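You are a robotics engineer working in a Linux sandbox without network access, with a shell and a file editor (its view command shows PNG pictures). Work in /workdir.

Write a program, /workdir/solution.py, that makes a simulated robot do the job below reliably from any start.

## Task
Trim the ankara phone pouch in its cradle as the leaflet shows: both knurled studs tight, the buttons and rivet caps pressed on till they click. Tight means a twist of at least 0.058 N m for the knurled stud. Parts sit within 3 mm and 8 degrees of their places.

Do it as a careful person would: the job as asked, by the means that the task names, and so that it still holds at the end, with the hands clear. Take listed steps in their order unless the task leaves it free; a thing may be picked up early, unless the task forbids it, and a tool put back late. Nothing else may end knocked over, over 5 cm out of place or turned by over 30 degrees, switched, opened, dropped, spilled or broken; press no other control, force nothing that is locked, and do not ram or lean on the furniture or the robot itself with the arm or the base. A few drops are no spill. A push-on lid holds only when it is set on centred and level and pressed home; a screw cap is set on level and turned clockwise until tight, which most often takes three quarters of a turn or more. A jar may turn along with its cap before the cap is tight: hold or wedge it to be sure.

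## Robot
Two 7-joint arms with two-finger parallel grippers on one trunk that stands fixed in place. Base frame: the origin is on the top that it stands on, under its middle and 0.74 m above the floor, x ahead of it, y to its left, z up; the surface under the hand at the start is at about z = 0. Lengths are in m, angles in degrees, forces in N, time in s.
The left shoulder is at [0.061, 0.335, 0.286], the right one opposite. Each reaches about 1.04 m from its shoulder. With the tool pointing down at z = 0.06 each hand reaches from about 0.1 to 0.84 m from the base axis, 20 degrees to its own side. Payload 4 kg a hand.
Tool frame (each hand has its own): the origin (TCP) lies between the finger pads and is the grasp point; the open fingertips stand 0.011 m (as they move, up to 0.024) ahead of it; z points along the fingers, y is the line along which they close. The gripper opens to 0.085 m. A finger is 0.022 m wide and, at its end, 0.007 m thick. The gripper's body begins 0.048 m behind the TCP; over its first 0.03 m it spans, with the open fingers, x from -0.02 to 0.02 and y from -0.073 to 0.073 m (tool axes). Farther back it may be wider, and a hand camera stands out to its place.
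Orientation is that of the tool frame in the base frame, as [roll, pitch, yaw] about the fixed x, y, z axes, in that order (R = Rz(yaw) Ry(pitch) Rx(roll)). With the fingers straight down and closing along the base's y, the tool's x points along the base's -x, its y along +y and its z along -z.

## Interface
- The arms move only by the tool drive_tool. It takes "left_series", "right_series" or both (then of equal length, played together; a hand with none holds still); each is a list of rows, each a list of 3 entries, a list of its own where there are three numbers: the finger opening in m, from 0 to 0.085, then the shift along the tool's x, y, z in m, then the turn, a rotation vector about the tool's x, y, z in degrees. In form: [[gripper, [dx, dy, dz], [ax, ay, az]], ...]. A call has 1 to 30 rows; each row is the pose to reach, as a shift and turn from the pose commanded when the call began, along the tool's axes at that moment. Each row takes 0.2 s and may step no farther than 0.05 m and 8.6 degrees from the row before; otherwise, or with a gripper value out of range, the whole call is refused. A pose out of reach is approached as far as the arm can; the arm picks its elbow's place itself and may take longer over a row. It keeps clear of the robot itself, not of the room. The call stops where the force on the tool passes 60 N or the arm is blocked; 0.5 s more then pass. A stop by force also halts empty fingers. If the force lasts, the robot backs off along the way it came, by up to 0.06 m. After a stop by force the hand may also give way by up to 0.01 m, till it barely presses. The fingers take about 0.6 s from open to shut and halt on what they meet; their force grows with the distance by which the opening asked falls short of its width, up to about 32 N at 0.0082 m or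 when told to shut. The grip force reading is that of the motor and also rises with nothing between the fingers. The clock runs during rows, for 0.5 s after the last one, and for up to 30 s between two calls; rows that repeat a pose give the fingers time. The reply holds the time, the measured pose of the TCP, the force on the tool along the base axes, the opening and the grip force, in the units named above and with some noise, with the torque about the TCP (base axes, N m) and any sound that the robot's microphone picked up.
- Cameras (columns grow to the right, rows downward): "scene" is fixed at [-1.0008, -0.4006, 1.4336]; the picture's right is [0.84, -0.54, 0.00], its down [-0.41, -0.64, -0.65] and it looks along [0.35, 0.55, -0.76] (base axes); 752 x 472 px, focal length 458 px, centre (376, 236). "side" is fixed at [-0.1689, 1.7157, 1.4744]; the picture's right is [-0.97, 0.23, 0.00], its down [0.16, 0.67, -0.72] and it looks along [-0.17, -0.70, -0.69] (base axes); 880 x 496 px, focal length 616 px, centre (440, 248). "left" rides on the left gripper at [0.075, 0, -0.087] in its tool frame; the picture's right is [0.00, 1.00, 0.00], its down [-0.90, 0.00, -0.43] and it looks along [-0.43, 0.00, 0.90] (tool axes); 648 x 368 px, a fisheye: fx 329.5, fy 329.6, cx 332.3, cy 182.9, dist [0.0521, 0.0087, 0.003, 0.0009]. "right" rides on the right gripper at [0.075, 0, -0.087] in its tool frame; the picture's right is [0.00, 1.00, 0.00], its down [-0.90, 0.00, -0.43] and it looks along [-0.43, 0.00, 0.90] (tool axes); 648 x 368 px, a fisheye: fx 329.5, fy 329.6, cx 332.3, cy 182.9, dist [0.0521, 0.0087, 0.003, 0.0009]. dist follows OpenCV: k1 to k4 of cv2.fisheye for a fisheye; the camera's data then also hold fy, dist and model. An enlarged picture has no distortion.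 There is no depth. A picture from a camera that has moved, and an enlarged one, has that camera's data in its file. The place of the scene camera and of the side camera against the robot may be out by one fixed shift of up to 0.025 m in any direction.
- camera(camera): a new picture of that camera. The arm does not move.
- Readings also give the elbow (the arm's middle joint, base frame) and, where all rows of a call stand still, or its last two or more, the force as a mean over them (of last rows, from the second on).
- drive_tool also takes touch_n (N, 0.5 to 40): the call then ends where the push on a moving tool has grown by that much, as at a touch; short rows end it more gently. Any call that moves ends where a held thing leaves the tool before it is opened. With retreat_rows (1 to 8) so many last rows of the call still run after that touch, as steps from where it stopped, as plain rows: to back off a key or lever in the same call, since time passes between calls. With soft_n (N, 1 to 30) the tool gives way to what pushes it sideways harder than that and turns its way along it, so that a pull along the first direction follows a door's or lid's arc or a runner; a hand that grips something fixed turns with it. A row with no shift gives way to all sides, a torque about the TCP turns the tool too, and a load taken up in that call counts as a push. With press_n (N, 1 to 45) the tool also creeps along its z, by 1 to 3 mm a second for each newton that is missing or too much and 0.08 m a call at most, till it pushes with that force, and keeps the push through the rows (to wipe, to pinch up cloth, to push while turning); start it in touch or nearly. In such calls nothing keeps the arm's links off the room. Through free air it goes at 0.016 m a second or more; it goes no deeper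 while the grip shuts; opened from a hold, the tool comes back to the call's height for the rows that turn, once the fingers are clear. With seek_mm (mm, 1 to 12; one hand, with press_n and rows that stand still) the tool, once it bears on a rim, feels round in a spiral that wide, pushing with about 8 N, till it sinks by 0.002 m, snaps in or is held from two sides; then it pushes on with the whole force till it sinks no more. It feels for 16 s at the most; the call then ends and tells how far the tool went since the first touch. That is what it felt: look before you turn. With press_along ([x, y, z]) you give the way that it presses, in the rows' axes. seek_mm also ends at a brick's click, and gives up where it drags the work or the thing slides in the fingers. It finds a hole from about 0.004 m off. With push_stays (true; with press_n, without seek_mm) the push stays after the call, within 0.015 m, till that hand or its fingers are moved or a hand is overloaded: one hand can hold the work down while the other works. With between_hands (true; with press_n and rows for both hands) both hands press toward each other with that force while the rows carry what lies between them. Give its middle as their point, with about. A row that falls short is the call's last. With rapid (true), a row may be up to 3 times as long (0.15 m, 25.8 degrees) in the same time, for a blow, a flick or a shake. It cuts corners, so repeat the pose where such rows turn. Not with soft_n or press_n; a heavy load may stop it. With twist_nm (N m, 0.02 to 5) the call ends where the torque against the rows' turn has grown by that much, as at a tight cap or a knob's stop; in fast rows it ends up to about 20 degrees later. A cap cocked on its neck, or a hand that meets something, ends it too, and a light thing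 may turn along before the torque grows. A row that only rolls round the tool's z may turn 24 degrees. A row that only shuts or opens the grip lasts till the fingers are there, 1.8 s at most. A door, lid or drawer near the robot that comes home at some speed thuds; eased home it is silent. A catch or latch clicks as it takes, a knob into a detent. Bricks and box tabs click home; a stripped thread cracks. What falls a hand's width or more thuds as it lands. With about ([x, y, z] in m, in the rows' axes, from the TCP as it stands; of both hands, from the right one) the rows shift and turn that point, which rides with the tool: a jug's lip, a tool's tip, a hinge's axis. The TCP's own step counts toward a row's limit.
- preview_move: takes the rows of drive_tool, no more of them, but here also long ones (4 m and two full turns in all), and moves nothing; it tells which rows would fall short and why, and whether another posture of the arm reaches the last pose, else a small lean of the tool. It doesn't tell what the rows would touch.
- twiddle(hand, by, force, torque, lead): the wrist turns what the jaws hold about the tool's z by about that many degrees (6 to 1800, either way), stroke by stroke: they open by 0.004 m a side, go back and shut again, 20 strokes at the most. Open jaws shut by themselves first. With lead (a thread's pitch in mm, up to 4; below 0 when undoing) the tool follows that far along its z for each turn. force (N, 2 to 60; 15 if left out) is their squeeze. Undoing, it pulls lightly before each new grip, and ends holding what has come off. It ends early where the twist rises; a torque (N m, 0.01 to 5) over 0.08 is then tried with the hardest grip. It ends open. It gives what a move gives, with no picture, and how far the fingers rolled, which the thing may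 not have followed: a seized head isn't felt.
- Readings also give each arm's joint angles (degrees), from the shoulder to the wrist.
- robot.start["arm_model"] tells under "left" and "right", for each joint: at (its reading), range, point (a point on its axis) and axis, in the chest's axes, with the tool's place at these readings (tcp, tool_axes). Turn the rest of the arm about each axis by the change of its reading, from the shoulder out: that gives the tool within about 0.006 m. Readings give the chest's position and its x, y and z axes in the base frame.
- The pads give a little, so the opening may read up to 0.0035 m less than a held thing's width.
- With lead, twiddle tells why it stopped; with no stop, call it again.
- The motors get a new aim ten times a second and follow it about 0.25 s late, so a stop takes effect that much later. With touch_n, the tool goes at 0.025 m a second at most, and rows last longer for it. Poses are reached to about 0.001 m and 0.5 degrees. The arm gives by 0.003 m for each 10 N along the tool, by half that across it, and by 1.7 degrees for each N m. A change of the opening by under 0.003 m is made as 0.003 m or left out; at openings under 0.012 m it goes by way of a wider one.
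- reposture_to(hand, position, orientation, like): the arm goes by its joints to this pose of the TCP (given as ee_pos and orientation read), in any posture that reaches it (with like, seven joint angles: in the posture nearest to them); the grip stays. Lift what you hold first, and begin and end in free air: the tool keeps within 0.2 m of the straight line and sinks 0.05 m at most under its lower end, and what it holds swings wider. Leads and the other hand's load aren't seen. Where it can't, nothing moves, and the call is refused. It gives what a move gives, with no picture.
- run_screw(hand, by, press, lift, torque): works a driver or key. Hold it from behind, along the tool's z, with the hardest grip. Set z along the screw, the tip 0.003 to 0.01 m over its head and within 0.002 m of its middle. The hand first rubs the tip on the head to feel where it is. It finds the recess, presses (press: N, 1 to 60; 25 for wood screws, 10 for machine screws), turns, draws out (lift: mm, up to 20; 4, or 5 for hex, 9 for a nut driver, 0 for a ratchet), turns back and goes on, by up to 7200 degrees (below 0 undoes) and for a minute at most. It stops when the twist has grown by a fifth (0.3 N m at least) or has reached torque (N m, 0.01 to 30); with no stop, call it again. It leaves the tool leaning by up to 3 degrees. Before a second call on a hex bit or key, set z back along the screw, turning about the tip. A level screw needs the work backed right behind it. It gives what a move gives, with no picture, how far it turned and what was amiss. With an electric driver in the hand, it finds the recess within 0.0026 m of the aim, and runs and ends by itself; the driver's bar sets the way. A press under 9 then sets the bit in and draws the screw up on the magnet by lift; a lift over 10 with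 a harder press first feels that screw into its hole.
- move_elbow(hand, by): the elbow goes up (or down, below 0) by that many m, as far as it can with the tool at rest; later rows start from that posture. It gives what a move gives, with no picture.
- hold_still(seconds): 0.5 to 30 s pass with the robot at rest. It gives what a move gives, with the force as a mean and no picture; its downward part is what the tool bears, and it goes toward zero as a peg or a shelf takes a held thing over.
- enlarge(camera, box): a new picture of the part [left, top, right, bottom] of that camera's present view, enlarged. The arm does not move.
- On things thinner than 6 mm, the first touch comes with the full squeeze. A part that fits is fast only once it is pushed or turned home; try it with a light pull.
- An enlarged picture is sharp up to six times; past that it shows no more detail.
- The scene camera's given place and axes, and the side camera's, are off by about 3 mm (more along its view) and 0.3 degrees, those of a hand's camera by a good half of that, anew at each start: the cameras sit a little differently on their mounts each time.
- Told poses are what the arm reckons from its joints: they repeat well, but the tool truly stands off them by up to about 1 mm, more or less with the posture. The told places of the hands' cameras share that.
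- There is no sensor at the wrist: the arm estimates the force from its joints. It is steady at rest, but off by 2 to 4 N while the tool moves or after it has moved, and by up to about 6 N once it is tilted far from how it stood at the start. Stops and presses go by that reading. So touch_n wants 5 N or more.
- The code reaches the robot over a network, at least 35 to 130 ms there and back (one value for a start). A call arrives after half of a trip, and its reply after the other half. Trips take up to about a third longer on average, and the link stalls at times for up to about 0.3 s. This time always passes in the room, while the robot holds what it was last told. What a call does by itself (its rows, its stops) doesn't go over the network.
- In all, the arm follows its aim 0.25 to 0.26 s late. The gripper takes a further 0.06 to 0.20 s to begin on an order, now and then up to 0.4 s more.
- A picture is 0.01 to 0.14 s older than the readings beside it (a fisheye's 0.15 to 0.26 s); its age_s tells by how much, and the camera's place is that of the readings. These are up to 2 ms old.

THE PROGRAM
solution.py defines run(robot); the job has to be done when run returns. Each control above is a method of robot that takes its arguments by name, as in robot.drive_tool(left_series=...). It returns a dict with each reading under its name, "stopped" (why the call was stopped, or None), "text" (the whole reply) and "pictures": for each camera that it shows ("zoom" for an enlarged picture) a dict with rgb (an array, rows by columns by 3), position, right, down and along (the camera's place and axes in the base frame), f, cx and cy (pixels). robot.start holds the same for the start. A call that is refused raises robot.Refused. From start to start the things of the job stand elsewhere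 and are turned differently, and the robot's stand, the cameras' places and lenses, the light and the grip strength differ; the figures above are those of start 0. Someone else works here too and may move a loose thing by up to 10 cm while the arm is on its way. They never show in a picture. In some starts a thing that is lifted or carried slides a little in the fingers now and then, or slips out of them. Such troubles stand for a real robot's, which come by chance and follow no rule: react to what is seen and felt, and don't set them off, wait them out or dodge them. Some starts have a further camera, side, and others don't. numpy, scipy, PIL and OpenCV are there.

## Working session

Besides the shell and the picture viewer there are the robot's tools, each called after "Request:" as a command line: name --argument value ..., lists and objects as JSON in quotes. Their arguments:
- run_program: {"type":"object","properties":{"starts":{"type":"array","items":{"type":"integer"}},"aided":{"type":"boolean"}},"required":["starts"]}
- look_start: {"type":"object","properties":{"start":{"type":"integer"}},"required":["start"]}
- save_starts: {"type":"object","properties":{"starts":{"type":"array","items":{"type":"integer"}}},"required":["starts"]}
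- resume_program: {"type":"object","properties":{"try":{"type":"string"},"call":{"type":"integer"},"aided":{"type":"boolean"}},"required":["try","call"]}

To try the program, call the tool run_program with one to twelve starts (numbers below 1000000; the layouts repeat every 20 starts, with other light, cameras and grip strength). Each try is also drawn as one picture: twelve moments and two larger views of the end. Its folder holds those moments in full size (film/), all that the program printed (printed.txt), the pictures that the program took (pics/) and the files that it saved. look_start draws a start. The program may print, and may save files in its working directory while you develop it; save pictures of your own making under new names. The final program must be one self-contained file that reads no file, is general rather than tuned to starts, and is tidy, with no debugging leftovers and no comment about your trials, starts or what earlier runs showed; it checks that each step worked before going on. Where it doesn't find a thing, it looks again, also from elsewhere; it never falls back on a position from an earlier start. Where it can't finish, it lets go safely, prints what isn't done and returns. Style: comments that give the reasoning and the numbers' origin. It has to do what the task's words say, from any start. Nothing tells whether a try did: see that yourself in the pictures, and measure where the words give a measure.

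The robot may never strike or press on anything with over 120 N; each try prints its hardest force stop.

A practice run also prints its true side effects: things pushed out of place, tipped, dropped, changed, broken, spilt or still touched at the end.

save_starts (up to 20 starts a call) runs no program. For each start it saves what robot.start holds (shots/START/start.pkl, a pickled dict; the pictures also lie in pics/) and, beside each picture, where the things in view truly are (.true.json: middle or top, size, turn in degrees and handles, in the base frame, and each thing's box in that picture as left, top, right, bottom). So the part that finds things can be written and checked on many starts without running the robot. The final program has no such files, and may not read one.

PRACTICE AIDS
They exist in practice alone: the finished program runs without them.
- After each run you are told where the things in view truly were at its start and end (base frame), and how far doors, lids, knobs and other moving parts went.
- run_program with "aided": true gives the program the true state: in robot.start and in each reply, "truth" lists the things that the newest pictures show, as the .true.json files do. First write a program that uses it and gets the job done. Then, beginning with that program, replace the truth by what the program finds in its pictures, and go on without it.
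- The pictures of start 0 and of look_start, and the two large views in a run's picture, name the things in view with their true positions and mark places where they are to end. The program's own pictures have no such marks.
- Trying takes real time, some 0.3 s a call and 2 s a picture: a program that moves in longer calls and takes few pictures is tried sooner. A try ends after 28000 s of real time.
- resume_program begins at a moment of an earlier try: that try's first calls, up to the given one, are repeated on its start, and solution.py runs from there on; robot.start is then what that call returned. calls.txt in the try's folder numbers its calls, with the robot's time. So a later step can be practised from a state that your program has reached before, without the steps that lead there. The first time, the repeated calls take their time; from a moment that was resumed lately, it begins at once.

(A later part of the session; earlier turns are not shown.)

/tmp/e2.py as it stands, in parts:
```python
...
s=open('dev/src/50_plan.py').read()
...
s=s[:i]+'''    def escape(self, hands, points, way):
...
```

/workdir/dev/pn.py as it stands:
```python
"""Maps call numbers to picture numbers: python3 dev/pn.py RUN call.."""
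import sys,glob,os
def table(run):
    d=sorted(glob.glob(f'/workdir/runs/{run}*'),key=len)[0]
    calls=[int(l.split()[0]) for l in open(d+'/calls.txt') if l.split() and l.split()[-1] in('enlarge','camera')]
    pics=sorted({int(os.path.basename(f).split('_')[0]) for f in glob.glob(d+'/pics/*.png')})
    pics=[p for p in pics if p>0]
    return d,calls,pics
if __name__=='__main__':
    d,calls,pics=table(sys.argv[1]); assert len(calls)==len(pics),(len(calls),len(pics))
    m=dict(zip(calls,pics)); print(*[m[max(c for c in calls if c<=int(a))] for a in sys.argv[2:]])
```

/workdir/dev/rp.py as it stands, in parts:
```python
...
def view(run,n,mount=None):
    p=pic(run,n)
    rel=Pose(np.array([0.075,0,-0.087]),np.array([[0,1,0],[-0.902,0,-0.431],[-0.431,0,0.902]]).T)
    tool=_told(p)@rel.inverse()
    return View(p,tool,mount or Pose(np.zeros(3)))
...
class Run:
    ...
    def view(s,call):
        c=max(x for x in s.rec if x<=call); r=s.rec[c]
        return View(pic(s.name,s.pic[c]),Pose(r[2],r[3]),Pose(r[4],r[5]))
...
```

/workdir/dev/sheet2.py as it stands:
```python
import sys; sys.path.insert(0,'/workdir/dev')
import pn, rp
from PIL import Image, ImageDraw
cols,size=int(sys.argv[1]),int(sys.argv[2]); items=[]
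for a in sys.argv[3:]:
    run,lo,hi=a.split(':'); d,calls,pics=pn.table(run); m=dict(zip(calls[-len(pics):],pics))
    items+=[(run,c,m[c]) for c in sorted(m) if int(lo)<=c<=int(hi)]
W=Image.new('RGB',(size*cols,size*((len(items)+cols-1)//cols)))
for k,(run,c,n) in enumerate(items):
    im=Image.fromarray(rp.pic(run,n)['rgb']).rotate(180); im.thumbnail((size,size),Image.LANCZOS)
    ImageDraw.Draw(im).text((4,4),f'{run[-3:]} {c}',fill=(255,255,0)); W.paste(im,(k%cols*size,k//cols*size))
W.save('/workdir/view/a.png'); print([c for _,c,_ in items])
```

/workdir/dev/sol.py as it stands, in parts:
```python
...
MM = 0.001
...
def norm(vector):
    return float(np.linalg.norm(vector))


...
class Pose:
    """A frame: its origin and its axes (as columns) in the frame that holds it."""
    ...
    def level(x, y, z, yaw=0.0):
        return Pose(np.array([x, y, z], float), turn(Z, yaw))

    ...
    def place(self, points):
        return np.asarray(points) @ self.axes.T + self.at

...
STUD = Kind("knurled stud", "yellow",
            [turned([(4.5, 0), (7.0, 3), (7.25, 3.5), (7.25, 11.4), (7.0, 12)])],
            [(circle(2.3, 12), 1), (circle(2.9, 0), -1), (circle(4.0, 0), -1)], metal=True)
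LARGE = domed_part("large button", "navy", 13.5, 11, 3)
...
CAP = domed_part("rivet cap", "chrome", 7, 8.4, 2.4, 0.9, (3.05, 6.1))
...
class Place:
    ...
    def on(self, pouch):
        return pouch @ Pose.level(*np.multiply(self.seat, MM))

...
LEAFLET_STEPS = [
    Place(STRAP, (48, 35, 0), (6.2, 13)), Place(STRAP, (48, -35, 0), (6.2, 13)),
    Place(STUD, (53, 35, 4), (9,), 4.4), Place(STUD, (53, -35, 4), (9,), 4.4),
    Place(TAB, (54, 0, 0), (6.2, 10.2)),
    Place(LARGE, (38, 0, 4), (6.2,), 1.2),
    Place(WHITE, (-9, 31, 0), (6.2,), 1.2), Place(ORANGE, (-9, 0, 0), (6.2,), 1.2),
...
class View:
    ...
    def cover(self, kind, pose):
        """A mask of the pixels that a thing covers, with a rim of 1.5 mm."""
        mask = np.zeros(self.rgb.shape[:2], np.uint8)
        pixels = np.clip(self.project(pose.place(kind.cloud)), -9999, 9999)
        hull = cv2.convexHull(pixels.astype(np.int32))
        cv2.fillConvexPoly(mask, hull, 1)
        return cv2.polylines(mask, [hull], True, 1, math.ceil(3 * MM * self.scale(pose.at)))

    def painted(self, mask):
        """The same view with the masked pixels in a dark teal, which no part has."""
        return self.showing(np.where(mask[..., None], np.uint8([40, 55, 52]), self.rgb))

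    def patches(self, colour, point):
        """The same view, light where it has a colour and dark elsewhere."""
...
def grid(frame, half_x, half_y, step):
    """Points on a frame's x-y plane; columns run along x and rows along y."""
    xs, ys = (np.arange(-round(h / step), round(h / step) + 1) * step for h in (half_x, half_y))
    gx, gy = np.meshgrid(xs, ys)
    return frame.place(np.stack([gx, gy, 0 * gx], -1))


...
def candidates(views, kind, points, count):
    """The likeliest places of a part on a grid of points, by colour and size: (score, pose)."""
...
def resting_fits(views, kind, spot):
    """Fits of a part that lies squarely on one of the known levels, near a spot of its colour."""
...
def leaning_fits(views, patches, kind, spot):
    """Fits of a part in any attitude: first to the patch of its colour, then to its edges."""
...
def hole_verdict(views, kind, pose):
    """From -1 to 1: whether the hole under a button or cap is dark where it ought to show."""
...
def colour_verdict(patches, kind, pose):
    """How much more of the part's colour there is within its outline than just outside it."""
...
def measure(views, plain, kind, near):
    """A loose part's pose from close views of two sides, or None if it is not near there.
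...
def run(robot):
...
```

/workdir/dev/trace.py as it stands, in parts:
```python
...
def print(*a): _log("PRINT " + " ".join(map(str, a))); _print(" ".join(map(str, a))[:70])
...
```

```bash
cd /workdir
cat runs/032_start111/printed.txt | cut -c1-100 | head -3; grep -a " camera" runs/032_start111/calls.txt | awk '{printf "%s(%s) ",$1,$2}'; echo; ls runs/032_start111/film; awk 'NR>1 && $2-p>5.5 && $4!="twiddle"{printf "%s:%s(%.0fs) ",$1,$4,$2-p} {p=$2}' runs/032_start111/calls.txt
```

```text
Mishap: the left arm stopped: stopped in row 11 (left hand): the held thing left the tool; the comma
Mishap: no loose rivet cap is to be seen
Mishap: no loose rivet cap is to be seen
4(6.5) 9(8.8) 14(11.9) 19(14.2) 25(22.3) 30(24.4) 589(1102.2) 594(1104.5) 599(1108.0) 604(1110.3) 610(1118.8) 615(1120.8) 661(1193.6) 666(1196.3) 671(1199.5) 676(1203.5) 681(1206.1) 686(1210.6) 692(1219.0) 697(1221.1) 742(1313.2) 747(1315.5) 752(1318.3) 757(1320.6) 762(1323.2) 767(1325.5) 773(1333.9) 778(1336.0) 823(1406.0) 828(1408.7) 834(1425.9) 839(1428.8) 883(1494.5) 888(1496.8) 894(1506.2) 899(1509.2) 
00_0s.png
01_41s.png
02_79s.png
03_113s.png
04_164s.png
05_208s.png
06_443s.png
07_655s.png
08_906s.png
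09_1243s.png
10_1378s.png
11_1589s.png
33:preview_move(8s) 42:drive_tool(6s) 53:drive_tool(6s) 122:drive_tool(6s) 171:drive_tool(6s) 195:drive_tool(7s) 200:drive_tool(10s) 246:drive_tool(6s) 251:drive_tool(6s) 254:drive_tool(6s) 258:drive_tool(6s) 261:drive_tool(6s) 266:drive_tool(6s) 322:drive_tool(6s) 324:drive_tool(6s) 361:drive_tool(6s) 454:drive_tool(6s) 635:drive_tool(6s) 722:drive_tool(8s) 724:drive_tool(6s) 728:drive_tool(8s) 730:drive_tool(6s) 739:drive_tool(10s) 798:drive_tool(7s) 831:drive_tool(12s) 880:drive_tool(7s) 919:drive_tool(7s) 921:reposture_to(12s) 
```

View /workdir/runs/032_start111/film.png

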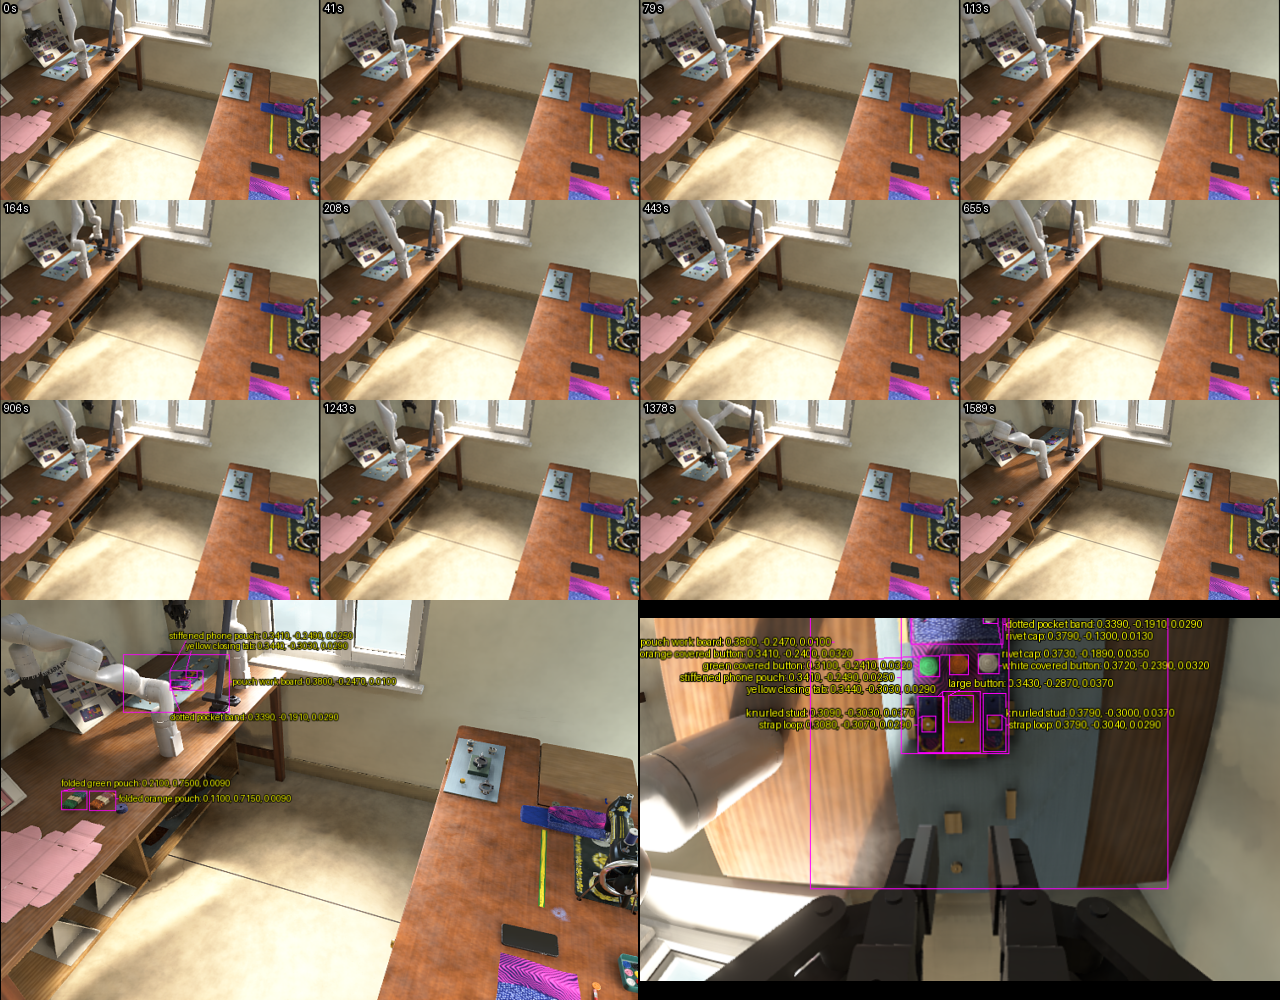

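```bash
cd /workdir && python3 dev/sheet2.py 8 190 032_start111:560:586 032_start111:618:660 032_start111:700:741 032_start111:781:823; sed -n '783,823p' runs/032_start111/calls.txt | awk '{printf "%s:%s%s ",$1,substr($4,1,2),$2}'
```

```text
[560, 561, 571, 573, 576, 581, 621, 622, 626, 628, 629, 632, 634, 638, 640, 643, 645, 649, 651, 655, 657, 703, 704, 708, 710, 711, 714, 716, 719, 721, 725, 727, 731, 733, 736, 738, 784, 785, 789, 791, 792, 795, 797, 801, 809, 813, 814, 823]
783:dr1345.7 784:en1345.8 785:en1346.2 786:dr1350.0 787:pr1350.1 788:dr1354.7 789:en1354.8 790:dr1356.6 791:en1356.7 792:en1356.8 793:pr1357.1 794:dr1362.3 795:en1362.4 796:dr1364.2 797:en1364.2 798:dr1371.5 799:pr1371.6 800:dr1376.5 801:en1376.6 802:dr1377.5 803:dr1378.2 804:dr1379.0 805:dr1380.8 806:dr1382.8 807:dr1383.7 808:dr1385.3 809:en1385.4 810:dr1386.8 811:dr1387.8 812:dr1390.4 813:en1390.4 814:en1390.6 815:dr1392.1 816:pr1392.2 817:dr1395.0 818:dr1396.2 819:dr1397.5 820:dr1401.7 821:pr1401.7 822:dr1405.9 823:ca1406.0 
```

View /workdir/view/a.png

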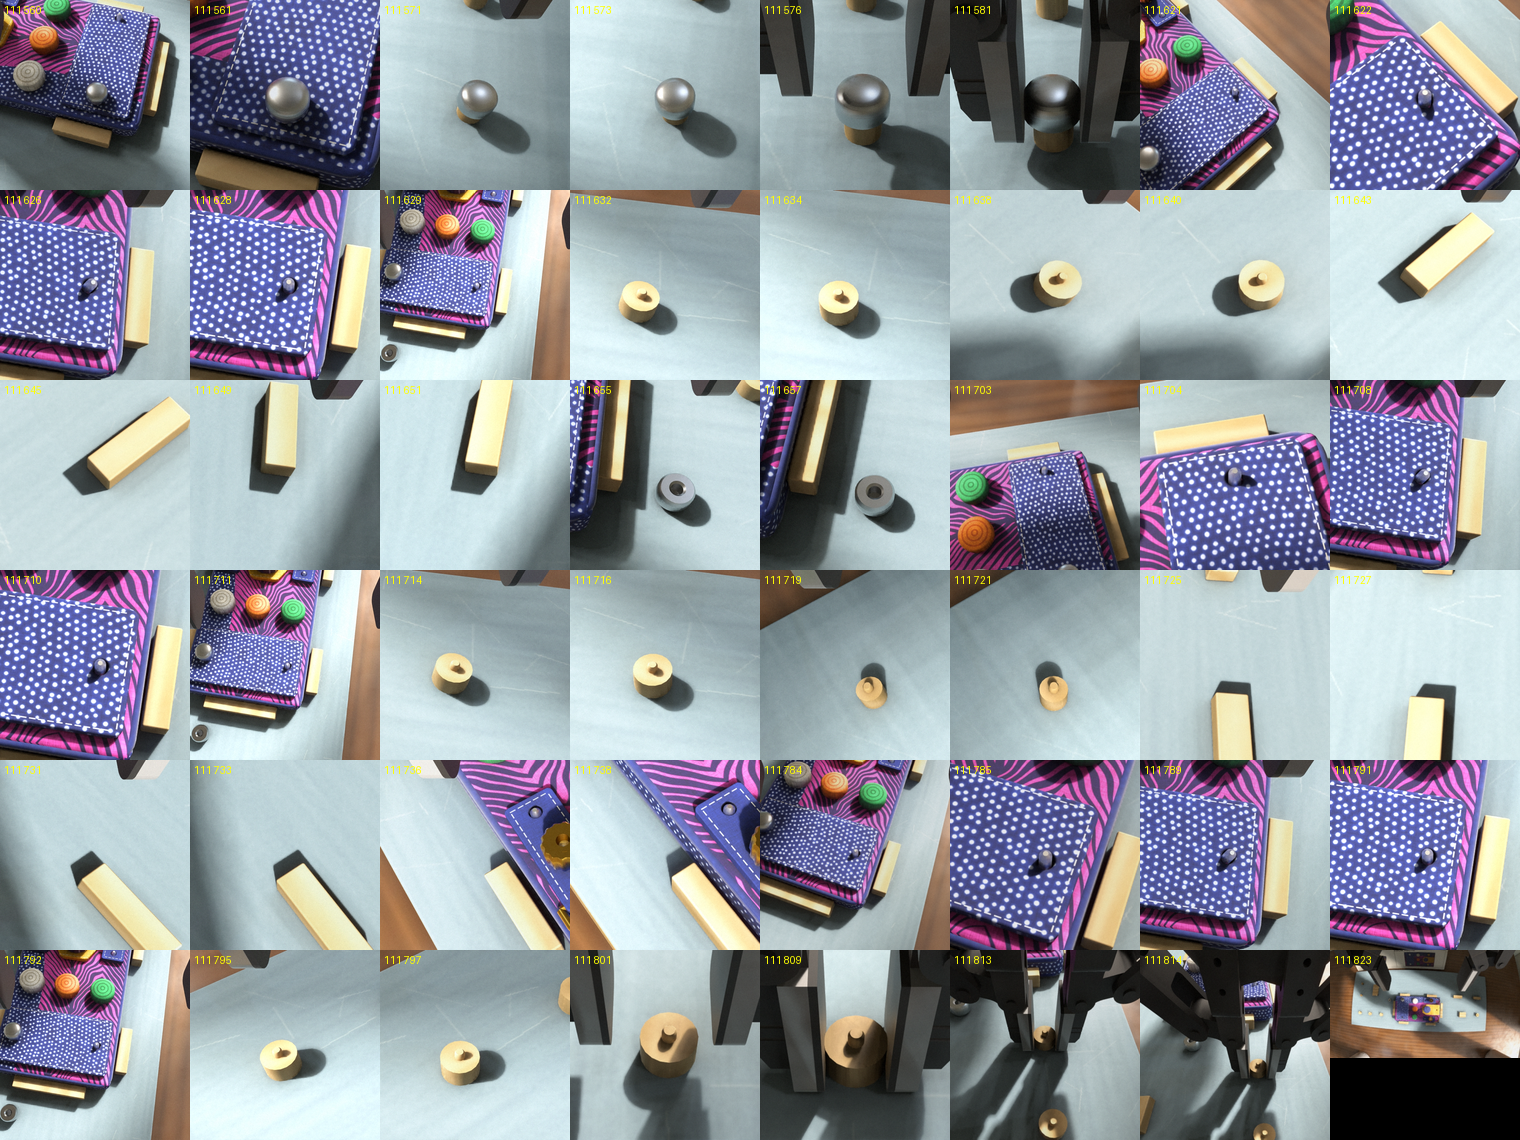

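```bash
cd /workdir
for s in 114 119; do grep -a " camera" runs/032_start$s/calls.txt | awk '{printf "%s ",$1}'; echo; done
```

```text
4 9 14 19 25 30 316 321 326 331 337 342 371 376 381 387 392 421 426 431 436 442 447 482 487 492 497 503 508 537 542 547 553 558 587 592 597 602 608 613 648 653 658 663 669 674 
4 9 14 20 25 199 204 209 214 220 225 272 277 282 288 293 325 330 335 341 346 
```

```bash
cd /workdir && python3 dev/sheet2.py 8 170 032_start114:347:369 032_start114:397:419 032_start114:452:480 032_start119:230:270
```

```text
[348, 349, 353, 355, 356, 359, 361, 364, 366, 367, 398, 399, 403, 405, 406, 409, 411, 412, 415, 417, 453, 454, 458, 460, 461, 464, 466, 469, 471, 472, 475, 477, 478, 231, 232, 236, 238, 239, 242, 244, 245, 248, 250, 251, 254, 256, 259, 261, 262, 265, 267, 268]
```

View /workdir/view/a.png

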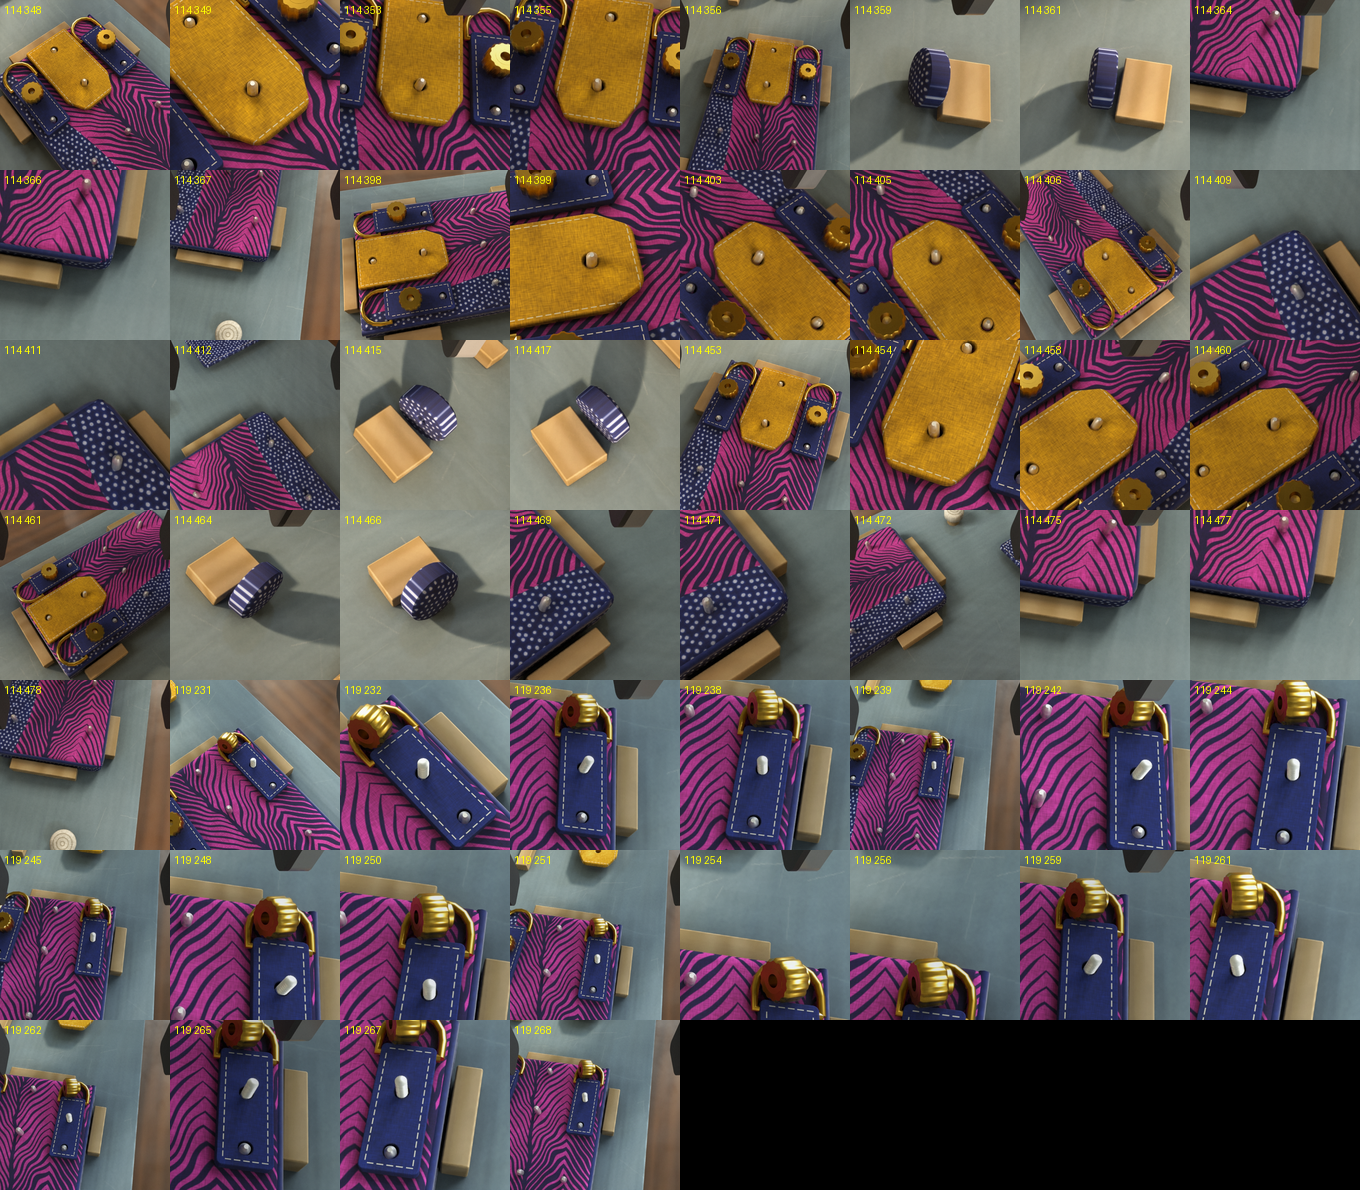

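```bash
cd /workdir && cat > dev/t_miss.py <<'EOF'
import sys; sys.path.insert(0,'/workdir/dev')
import pn, rp, sol
from sol import *
def views_of(run,cs):
    d,calls,pics=pn.table(run); m=dict(zip(calls[-len(pics):],pics)); return [rp.view(run,m[c]) for c in cs]
def P(p,kind): return "(%.0f,%.0f,%.0f t%.0f)"%(*(p.place(kind.middle)*1e3),p.tilt)
def near_of(v,z):
    a=v.camera.axes[:,2]; return v.camera.at+a*(z-v.camera.at[2])/a[2]
def explain(run,cs,kind,z=.021,n=3):
    views=views_of(run,cs); near=near_of(views[-1],z)
    spots=candidates(views[-1:],kind,grid(Pose(near),.06,.06,MM),3); patches=[v.patches(kind.colour,near) for v in views]
    r=measure(views,views,kind,near)
    print(run[-3:],cs,kind.name,'near',np.round(near*1e3),'->',r and P(r,kind),'spots',[(round(s,2),round(norm(p.at-near)*1e3)) for s,p in spots])
    if not spots or not n: return
    spot=min(spots,key=lambda s:norm(s[1].at-near))[1]
    for nm,f in (('rest',resting_fits(views,kind,spot)),('lean',leaning_fits(views,patches,kind,spot))):
        print('   ',nm,' '.join('%s s%.2f c%.2f h%.1f'%(P(p,kind),s,colour_verdict(patches,kind,p),hole_verdict(views,kind,p)) for s,p in sorted(f,key=lambda t:-t[0])[:n]))
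if __name__=='__main__':
    for cs in ((359,361),(415,417),(464,466)): explain('032_start114',cs,LARGE)
    for cs in ((571,573),(655,657),(795,797),(632,634),(719,721)): explain('032_start111',cs,CAP)
    for cs in ((248,250),(254,256)): explain('032_start119',cs,STUD,.011)
EOF
python3 dev/t_miss.py
```

```text
114 (359, 361) large button near [305.   9.  21.] -> None spots [(0.3, 2)]
    rest (308,10,23 t90) s0.50 c0.52 h0.0 (306,10,23 t90) s0.49 c0.53 h0.0 (306,7,14 t90) s0.43 c0.52 h0.0
    lean (307,4,12 t82) s0.57 c0.52 h0.0 (307,4,12 t83) s0.57 c0.52 h0.0 (308,6,16 t92) s0.44 c0.55 h0.0
114 (415, 417) large button near [302.   7.  21.] -> None spots [(0.18, 5)]
    rest (303,10,23 t90) s0.46 c0.26 h0.0 (303,9,23 t90) s0.42 c0.26 h0.0 (305,9,23 t90) s0.39 c0.27 h-1.0
    lean (307,11,19 t100) s0.61 c0.30 h0.0 (307,11,19 t100) s0.61 c0.29 h0.0 (308,10,20 t82) s0.47 c0.31 h-0.2
114 (464, 466) large button near [306.   7.  21.] -> None spots [(0.14, 4)]
    rest (306,7,23 t90) s0.49 c0.25 h0.0 (304,6,23 t90) s0.47 c0.23 h-1.0 (304,9,23 t90) s0.42 c0.24 h-1.0
    lean (304,9,26 t83) s0.46 c0.28 h0.0 (310,9,24 t71) s0.43 c0.18 h0.0 (304,12,21 t97) s0.37 c0.27 h0.0
111 (571, 573) rivet cap near [358. 413.  21.] -> (356,415,21 t0) spots [(0.42, 4)]
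    rest (356,415,21 t0) s0.54 c0.33 h0.0 (354,414,16 t90) s0.49 c0.22 h0.0 (354,415,16 t90) s0.45 c0.30 h0.0
    lean (354,414,18 t42) s0.66 c0.32 h0.0 (355,414,19 t57) s0.53 c0.31 h0.0 (354,414,20 t39) s0.51 c0.40 h0.0
111 (655, 657) rivet cap near [279. 265.  21.] -> None spots []
111 (795, 797) rivet cap near [227. 310.  21.] -> (222,306,13 t0) spots [(0.49, 9)]
    rest (222,306,13 t0) s0.63 c-0.33 h0.0 (225,314,7 t90) s0.43 c0.00 h0.0 (223,306,13 t180) s0.41 c-0.36 h-1.0
    lean (227,318,0 t157) s0.27 c0.50 h-1.0 (237,307,22 t148) s0.27 c0.21 h-0.9 (229,315,3 t152) s0.25 c0.48 h-1.0
111 (632, 634) rivet cap near [221. 313.  21.] -> None spots [(0.19, 11)]
    rest (223,313,7 t90) s0.36 c0.05 h-0.9 (226,313,7 t90) s0.34 c0.13 h0.0 (224,313,7 t90) s0.34 c0.06 h0.0
    lean (217,317,2 t69) s0.29 c0.38 h0.0 (217,317,2 t108) s0.28 c0.50 h-1.0 (222,315,7 t105) s0.27 c0.24 h0.0
111 (719, 721) rivet cap near [305. 421.  21.] -> (308,423,7 t90) spots [(0.55, 1)]
    rest (308,423,7 t90) s0.54 c-0.44 h0.0 (307,422,7 t90) s0.47 c-0.49 h0.0 (309,423,7 t90) s0.46 c-0.41 h0.0
    lean (309,431,3 t112) s0.22 c0.47 h-0.6 (313,426,8 t116) s0.20 c0.50 h-0.8 (311,423,13 t143) s0.20 c0.41 h-0.6
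119 (248, 250) knurled stud near [275.  69.  11.] -> None spots [(0.51, 10), (0.19, 14)]
    rest (274,72,34 t90) s0.41 c0.28 h0.0 (274,71,34 t90) s0.40 c0.29 h0.0 (274,71,34 t90) s0.40 c0.30 h0.0
    lean (272,71,33 t56) s0.48 c0.29 h0.0 (273,70,32 t116) s0.46 c0.34 h0.0 (272,71,33 t155) s0.44 c0.31 h0.0
119 (254, 256) knurled stud near [275.  45.  11.] -> None spots [(0.43, 16)]
    rest (274,72,34 t90) s0.50 c0.33 h0.0 (272,71,34 t90) s0.44 c0.33 h0.0 (272,74,37 t180) s0.42 c0.28 h0.0
    lean (273,70,34 t118) s0.57 c0.32 h0.0 (273,71,34 t60) s0.52 c0.34 h0.0 (273,71,35 t60) s0.49 c0.34 h0.0
```

```bash
cd /workdir
cat > dev/t_rank.py <<'EOF'
import sys; sys.path.insert(0,'/workdir/dev')
from t_miss import *
run='032_start111'; d,calls,pics=pn.table(run); m=dict(zip(calls[-len(pics):],pics))
pouch=Pose.level(.253,.151,.027,-89)
for lo,hi in ((589,617),(661,699),(742,780)):
    vs=[rp.view(run,m[c]) for c in sorted(m) if lo<=c<=hi]
    for pl in (LEAFLET_STEPS[6],LEAFLET_STEPS[10]): vs=[v.painted(v.cover(pl.kind,pl.on(pouch))) for v in vs]
    pts=grid(Pose.level(.313,.091,.021),.3,.48,1.5*MM)
    print(len(vs),' '.join('%.2f(%.0f,%.0f)'%(s,*(p.at[:2]*1e3)) for s,p in candidates(vs,CAP,pts,26) if p.at[0]<.49))
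views=views_of(run,(655,657)); near=near_of(views[-1],.021); spot=Pose(near); patches=[v.patches('chrome',near) for v in views]
for nm,f in (('rest',resting_fits(views,CAP,spot)),('lean',leaning_fits(views,patches,CAP,spot))):
    print('   ',nm,' '.join('%s s%.2f c%.2f h%.1f'%(P(p,CAP),s,colour_verdict(patches,CAP,p),hole_verdict(views,CAP,p)) for s,p in sorted(f,key=lambda t:-t[0])[:4]))
from PIL import Image
vs=views_of(run,(657,797,573,721))
Image.fromarray(np.vstack([np.hstack([cv2.resize(v.rgb,(250,250)) for v in vs]),np.hstack([cv2.resize(v.patches('chrome',near_of(v,.021)).rgb,(250,250)) for v in vs])])).save('/workdir/view/a.png')
EOF
python3 dev/t_rank.py
```

```text
18 0.72(238,-109) 0.72(224,313) 0.71(310,-92) 0.66(312,4) 0.62(277,268) 0.60(484,85) 0.59(306,428) 0.56(198,132) 0.55(230,376) 0.51(214,248) 0.50(355,424) 0.48(302,62) 0.47(460,-59) 0.46(193,116) 0.46(210,58) 0.44(196,230) 0.44(208,-98) 0.44(352,-161) 0.42(298,415) 0.42(97,355) 0.41(408,460) 0.40(31,56) 0.40(306,358) 0.39(193,190)
24 0.70(226,312) 0.62(308,422) 0.59(313,-94) 0.59(313,4) 0.57(232,372) 0.57(198,120) 0.56(244,-107) 0.52(361,422) 0.51(468,355) 0.51(314,-74) 0.50(198,228) 0.49(464,-60) 0.49(298,410) 0.49(217,253) 0.48(486,91) 0.48(102,352) 0.46(301,62) 0.45(210,-103) 0.45(409,457)
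24 0.74(224,312) 0.68(240,-109) 0.67(280,269) 0.63(312,5) 0.63(307,424) 0.63(312,-92) 0.57(198,126) 0.56(232,373) 0.54(208,-106) 0.53(360,426) 0.51(466,358) 0.47(484,85) 0.46(464,-59) 0.46(217,254) 0.45(235,324) 0.44(316,20) 0.44(296,412) 0.42(410,451) 0.42(304,64) 0.42(196,226) 0.42(232,357) 0.41(352,-162)
    rest (279,272,16 t90) s0.52 c0.18 h0.0 (278,272,13 t0) s0.52 c0.16 h0.0 (279,271,16 t90) s0.48 c0.18 h0.0 (279,272,13 t180) s0.46 c0.16 h0.4
    lean (279,272,13 t67) s0.69 c0.15 h0.0 (278,271,12 t37) s0.63 c0.15 h0.0 (277,272,12 t30) s0.49 c0.14 h0.0 (280,271,16 t41) s0.48 c0.15 h0.0
```

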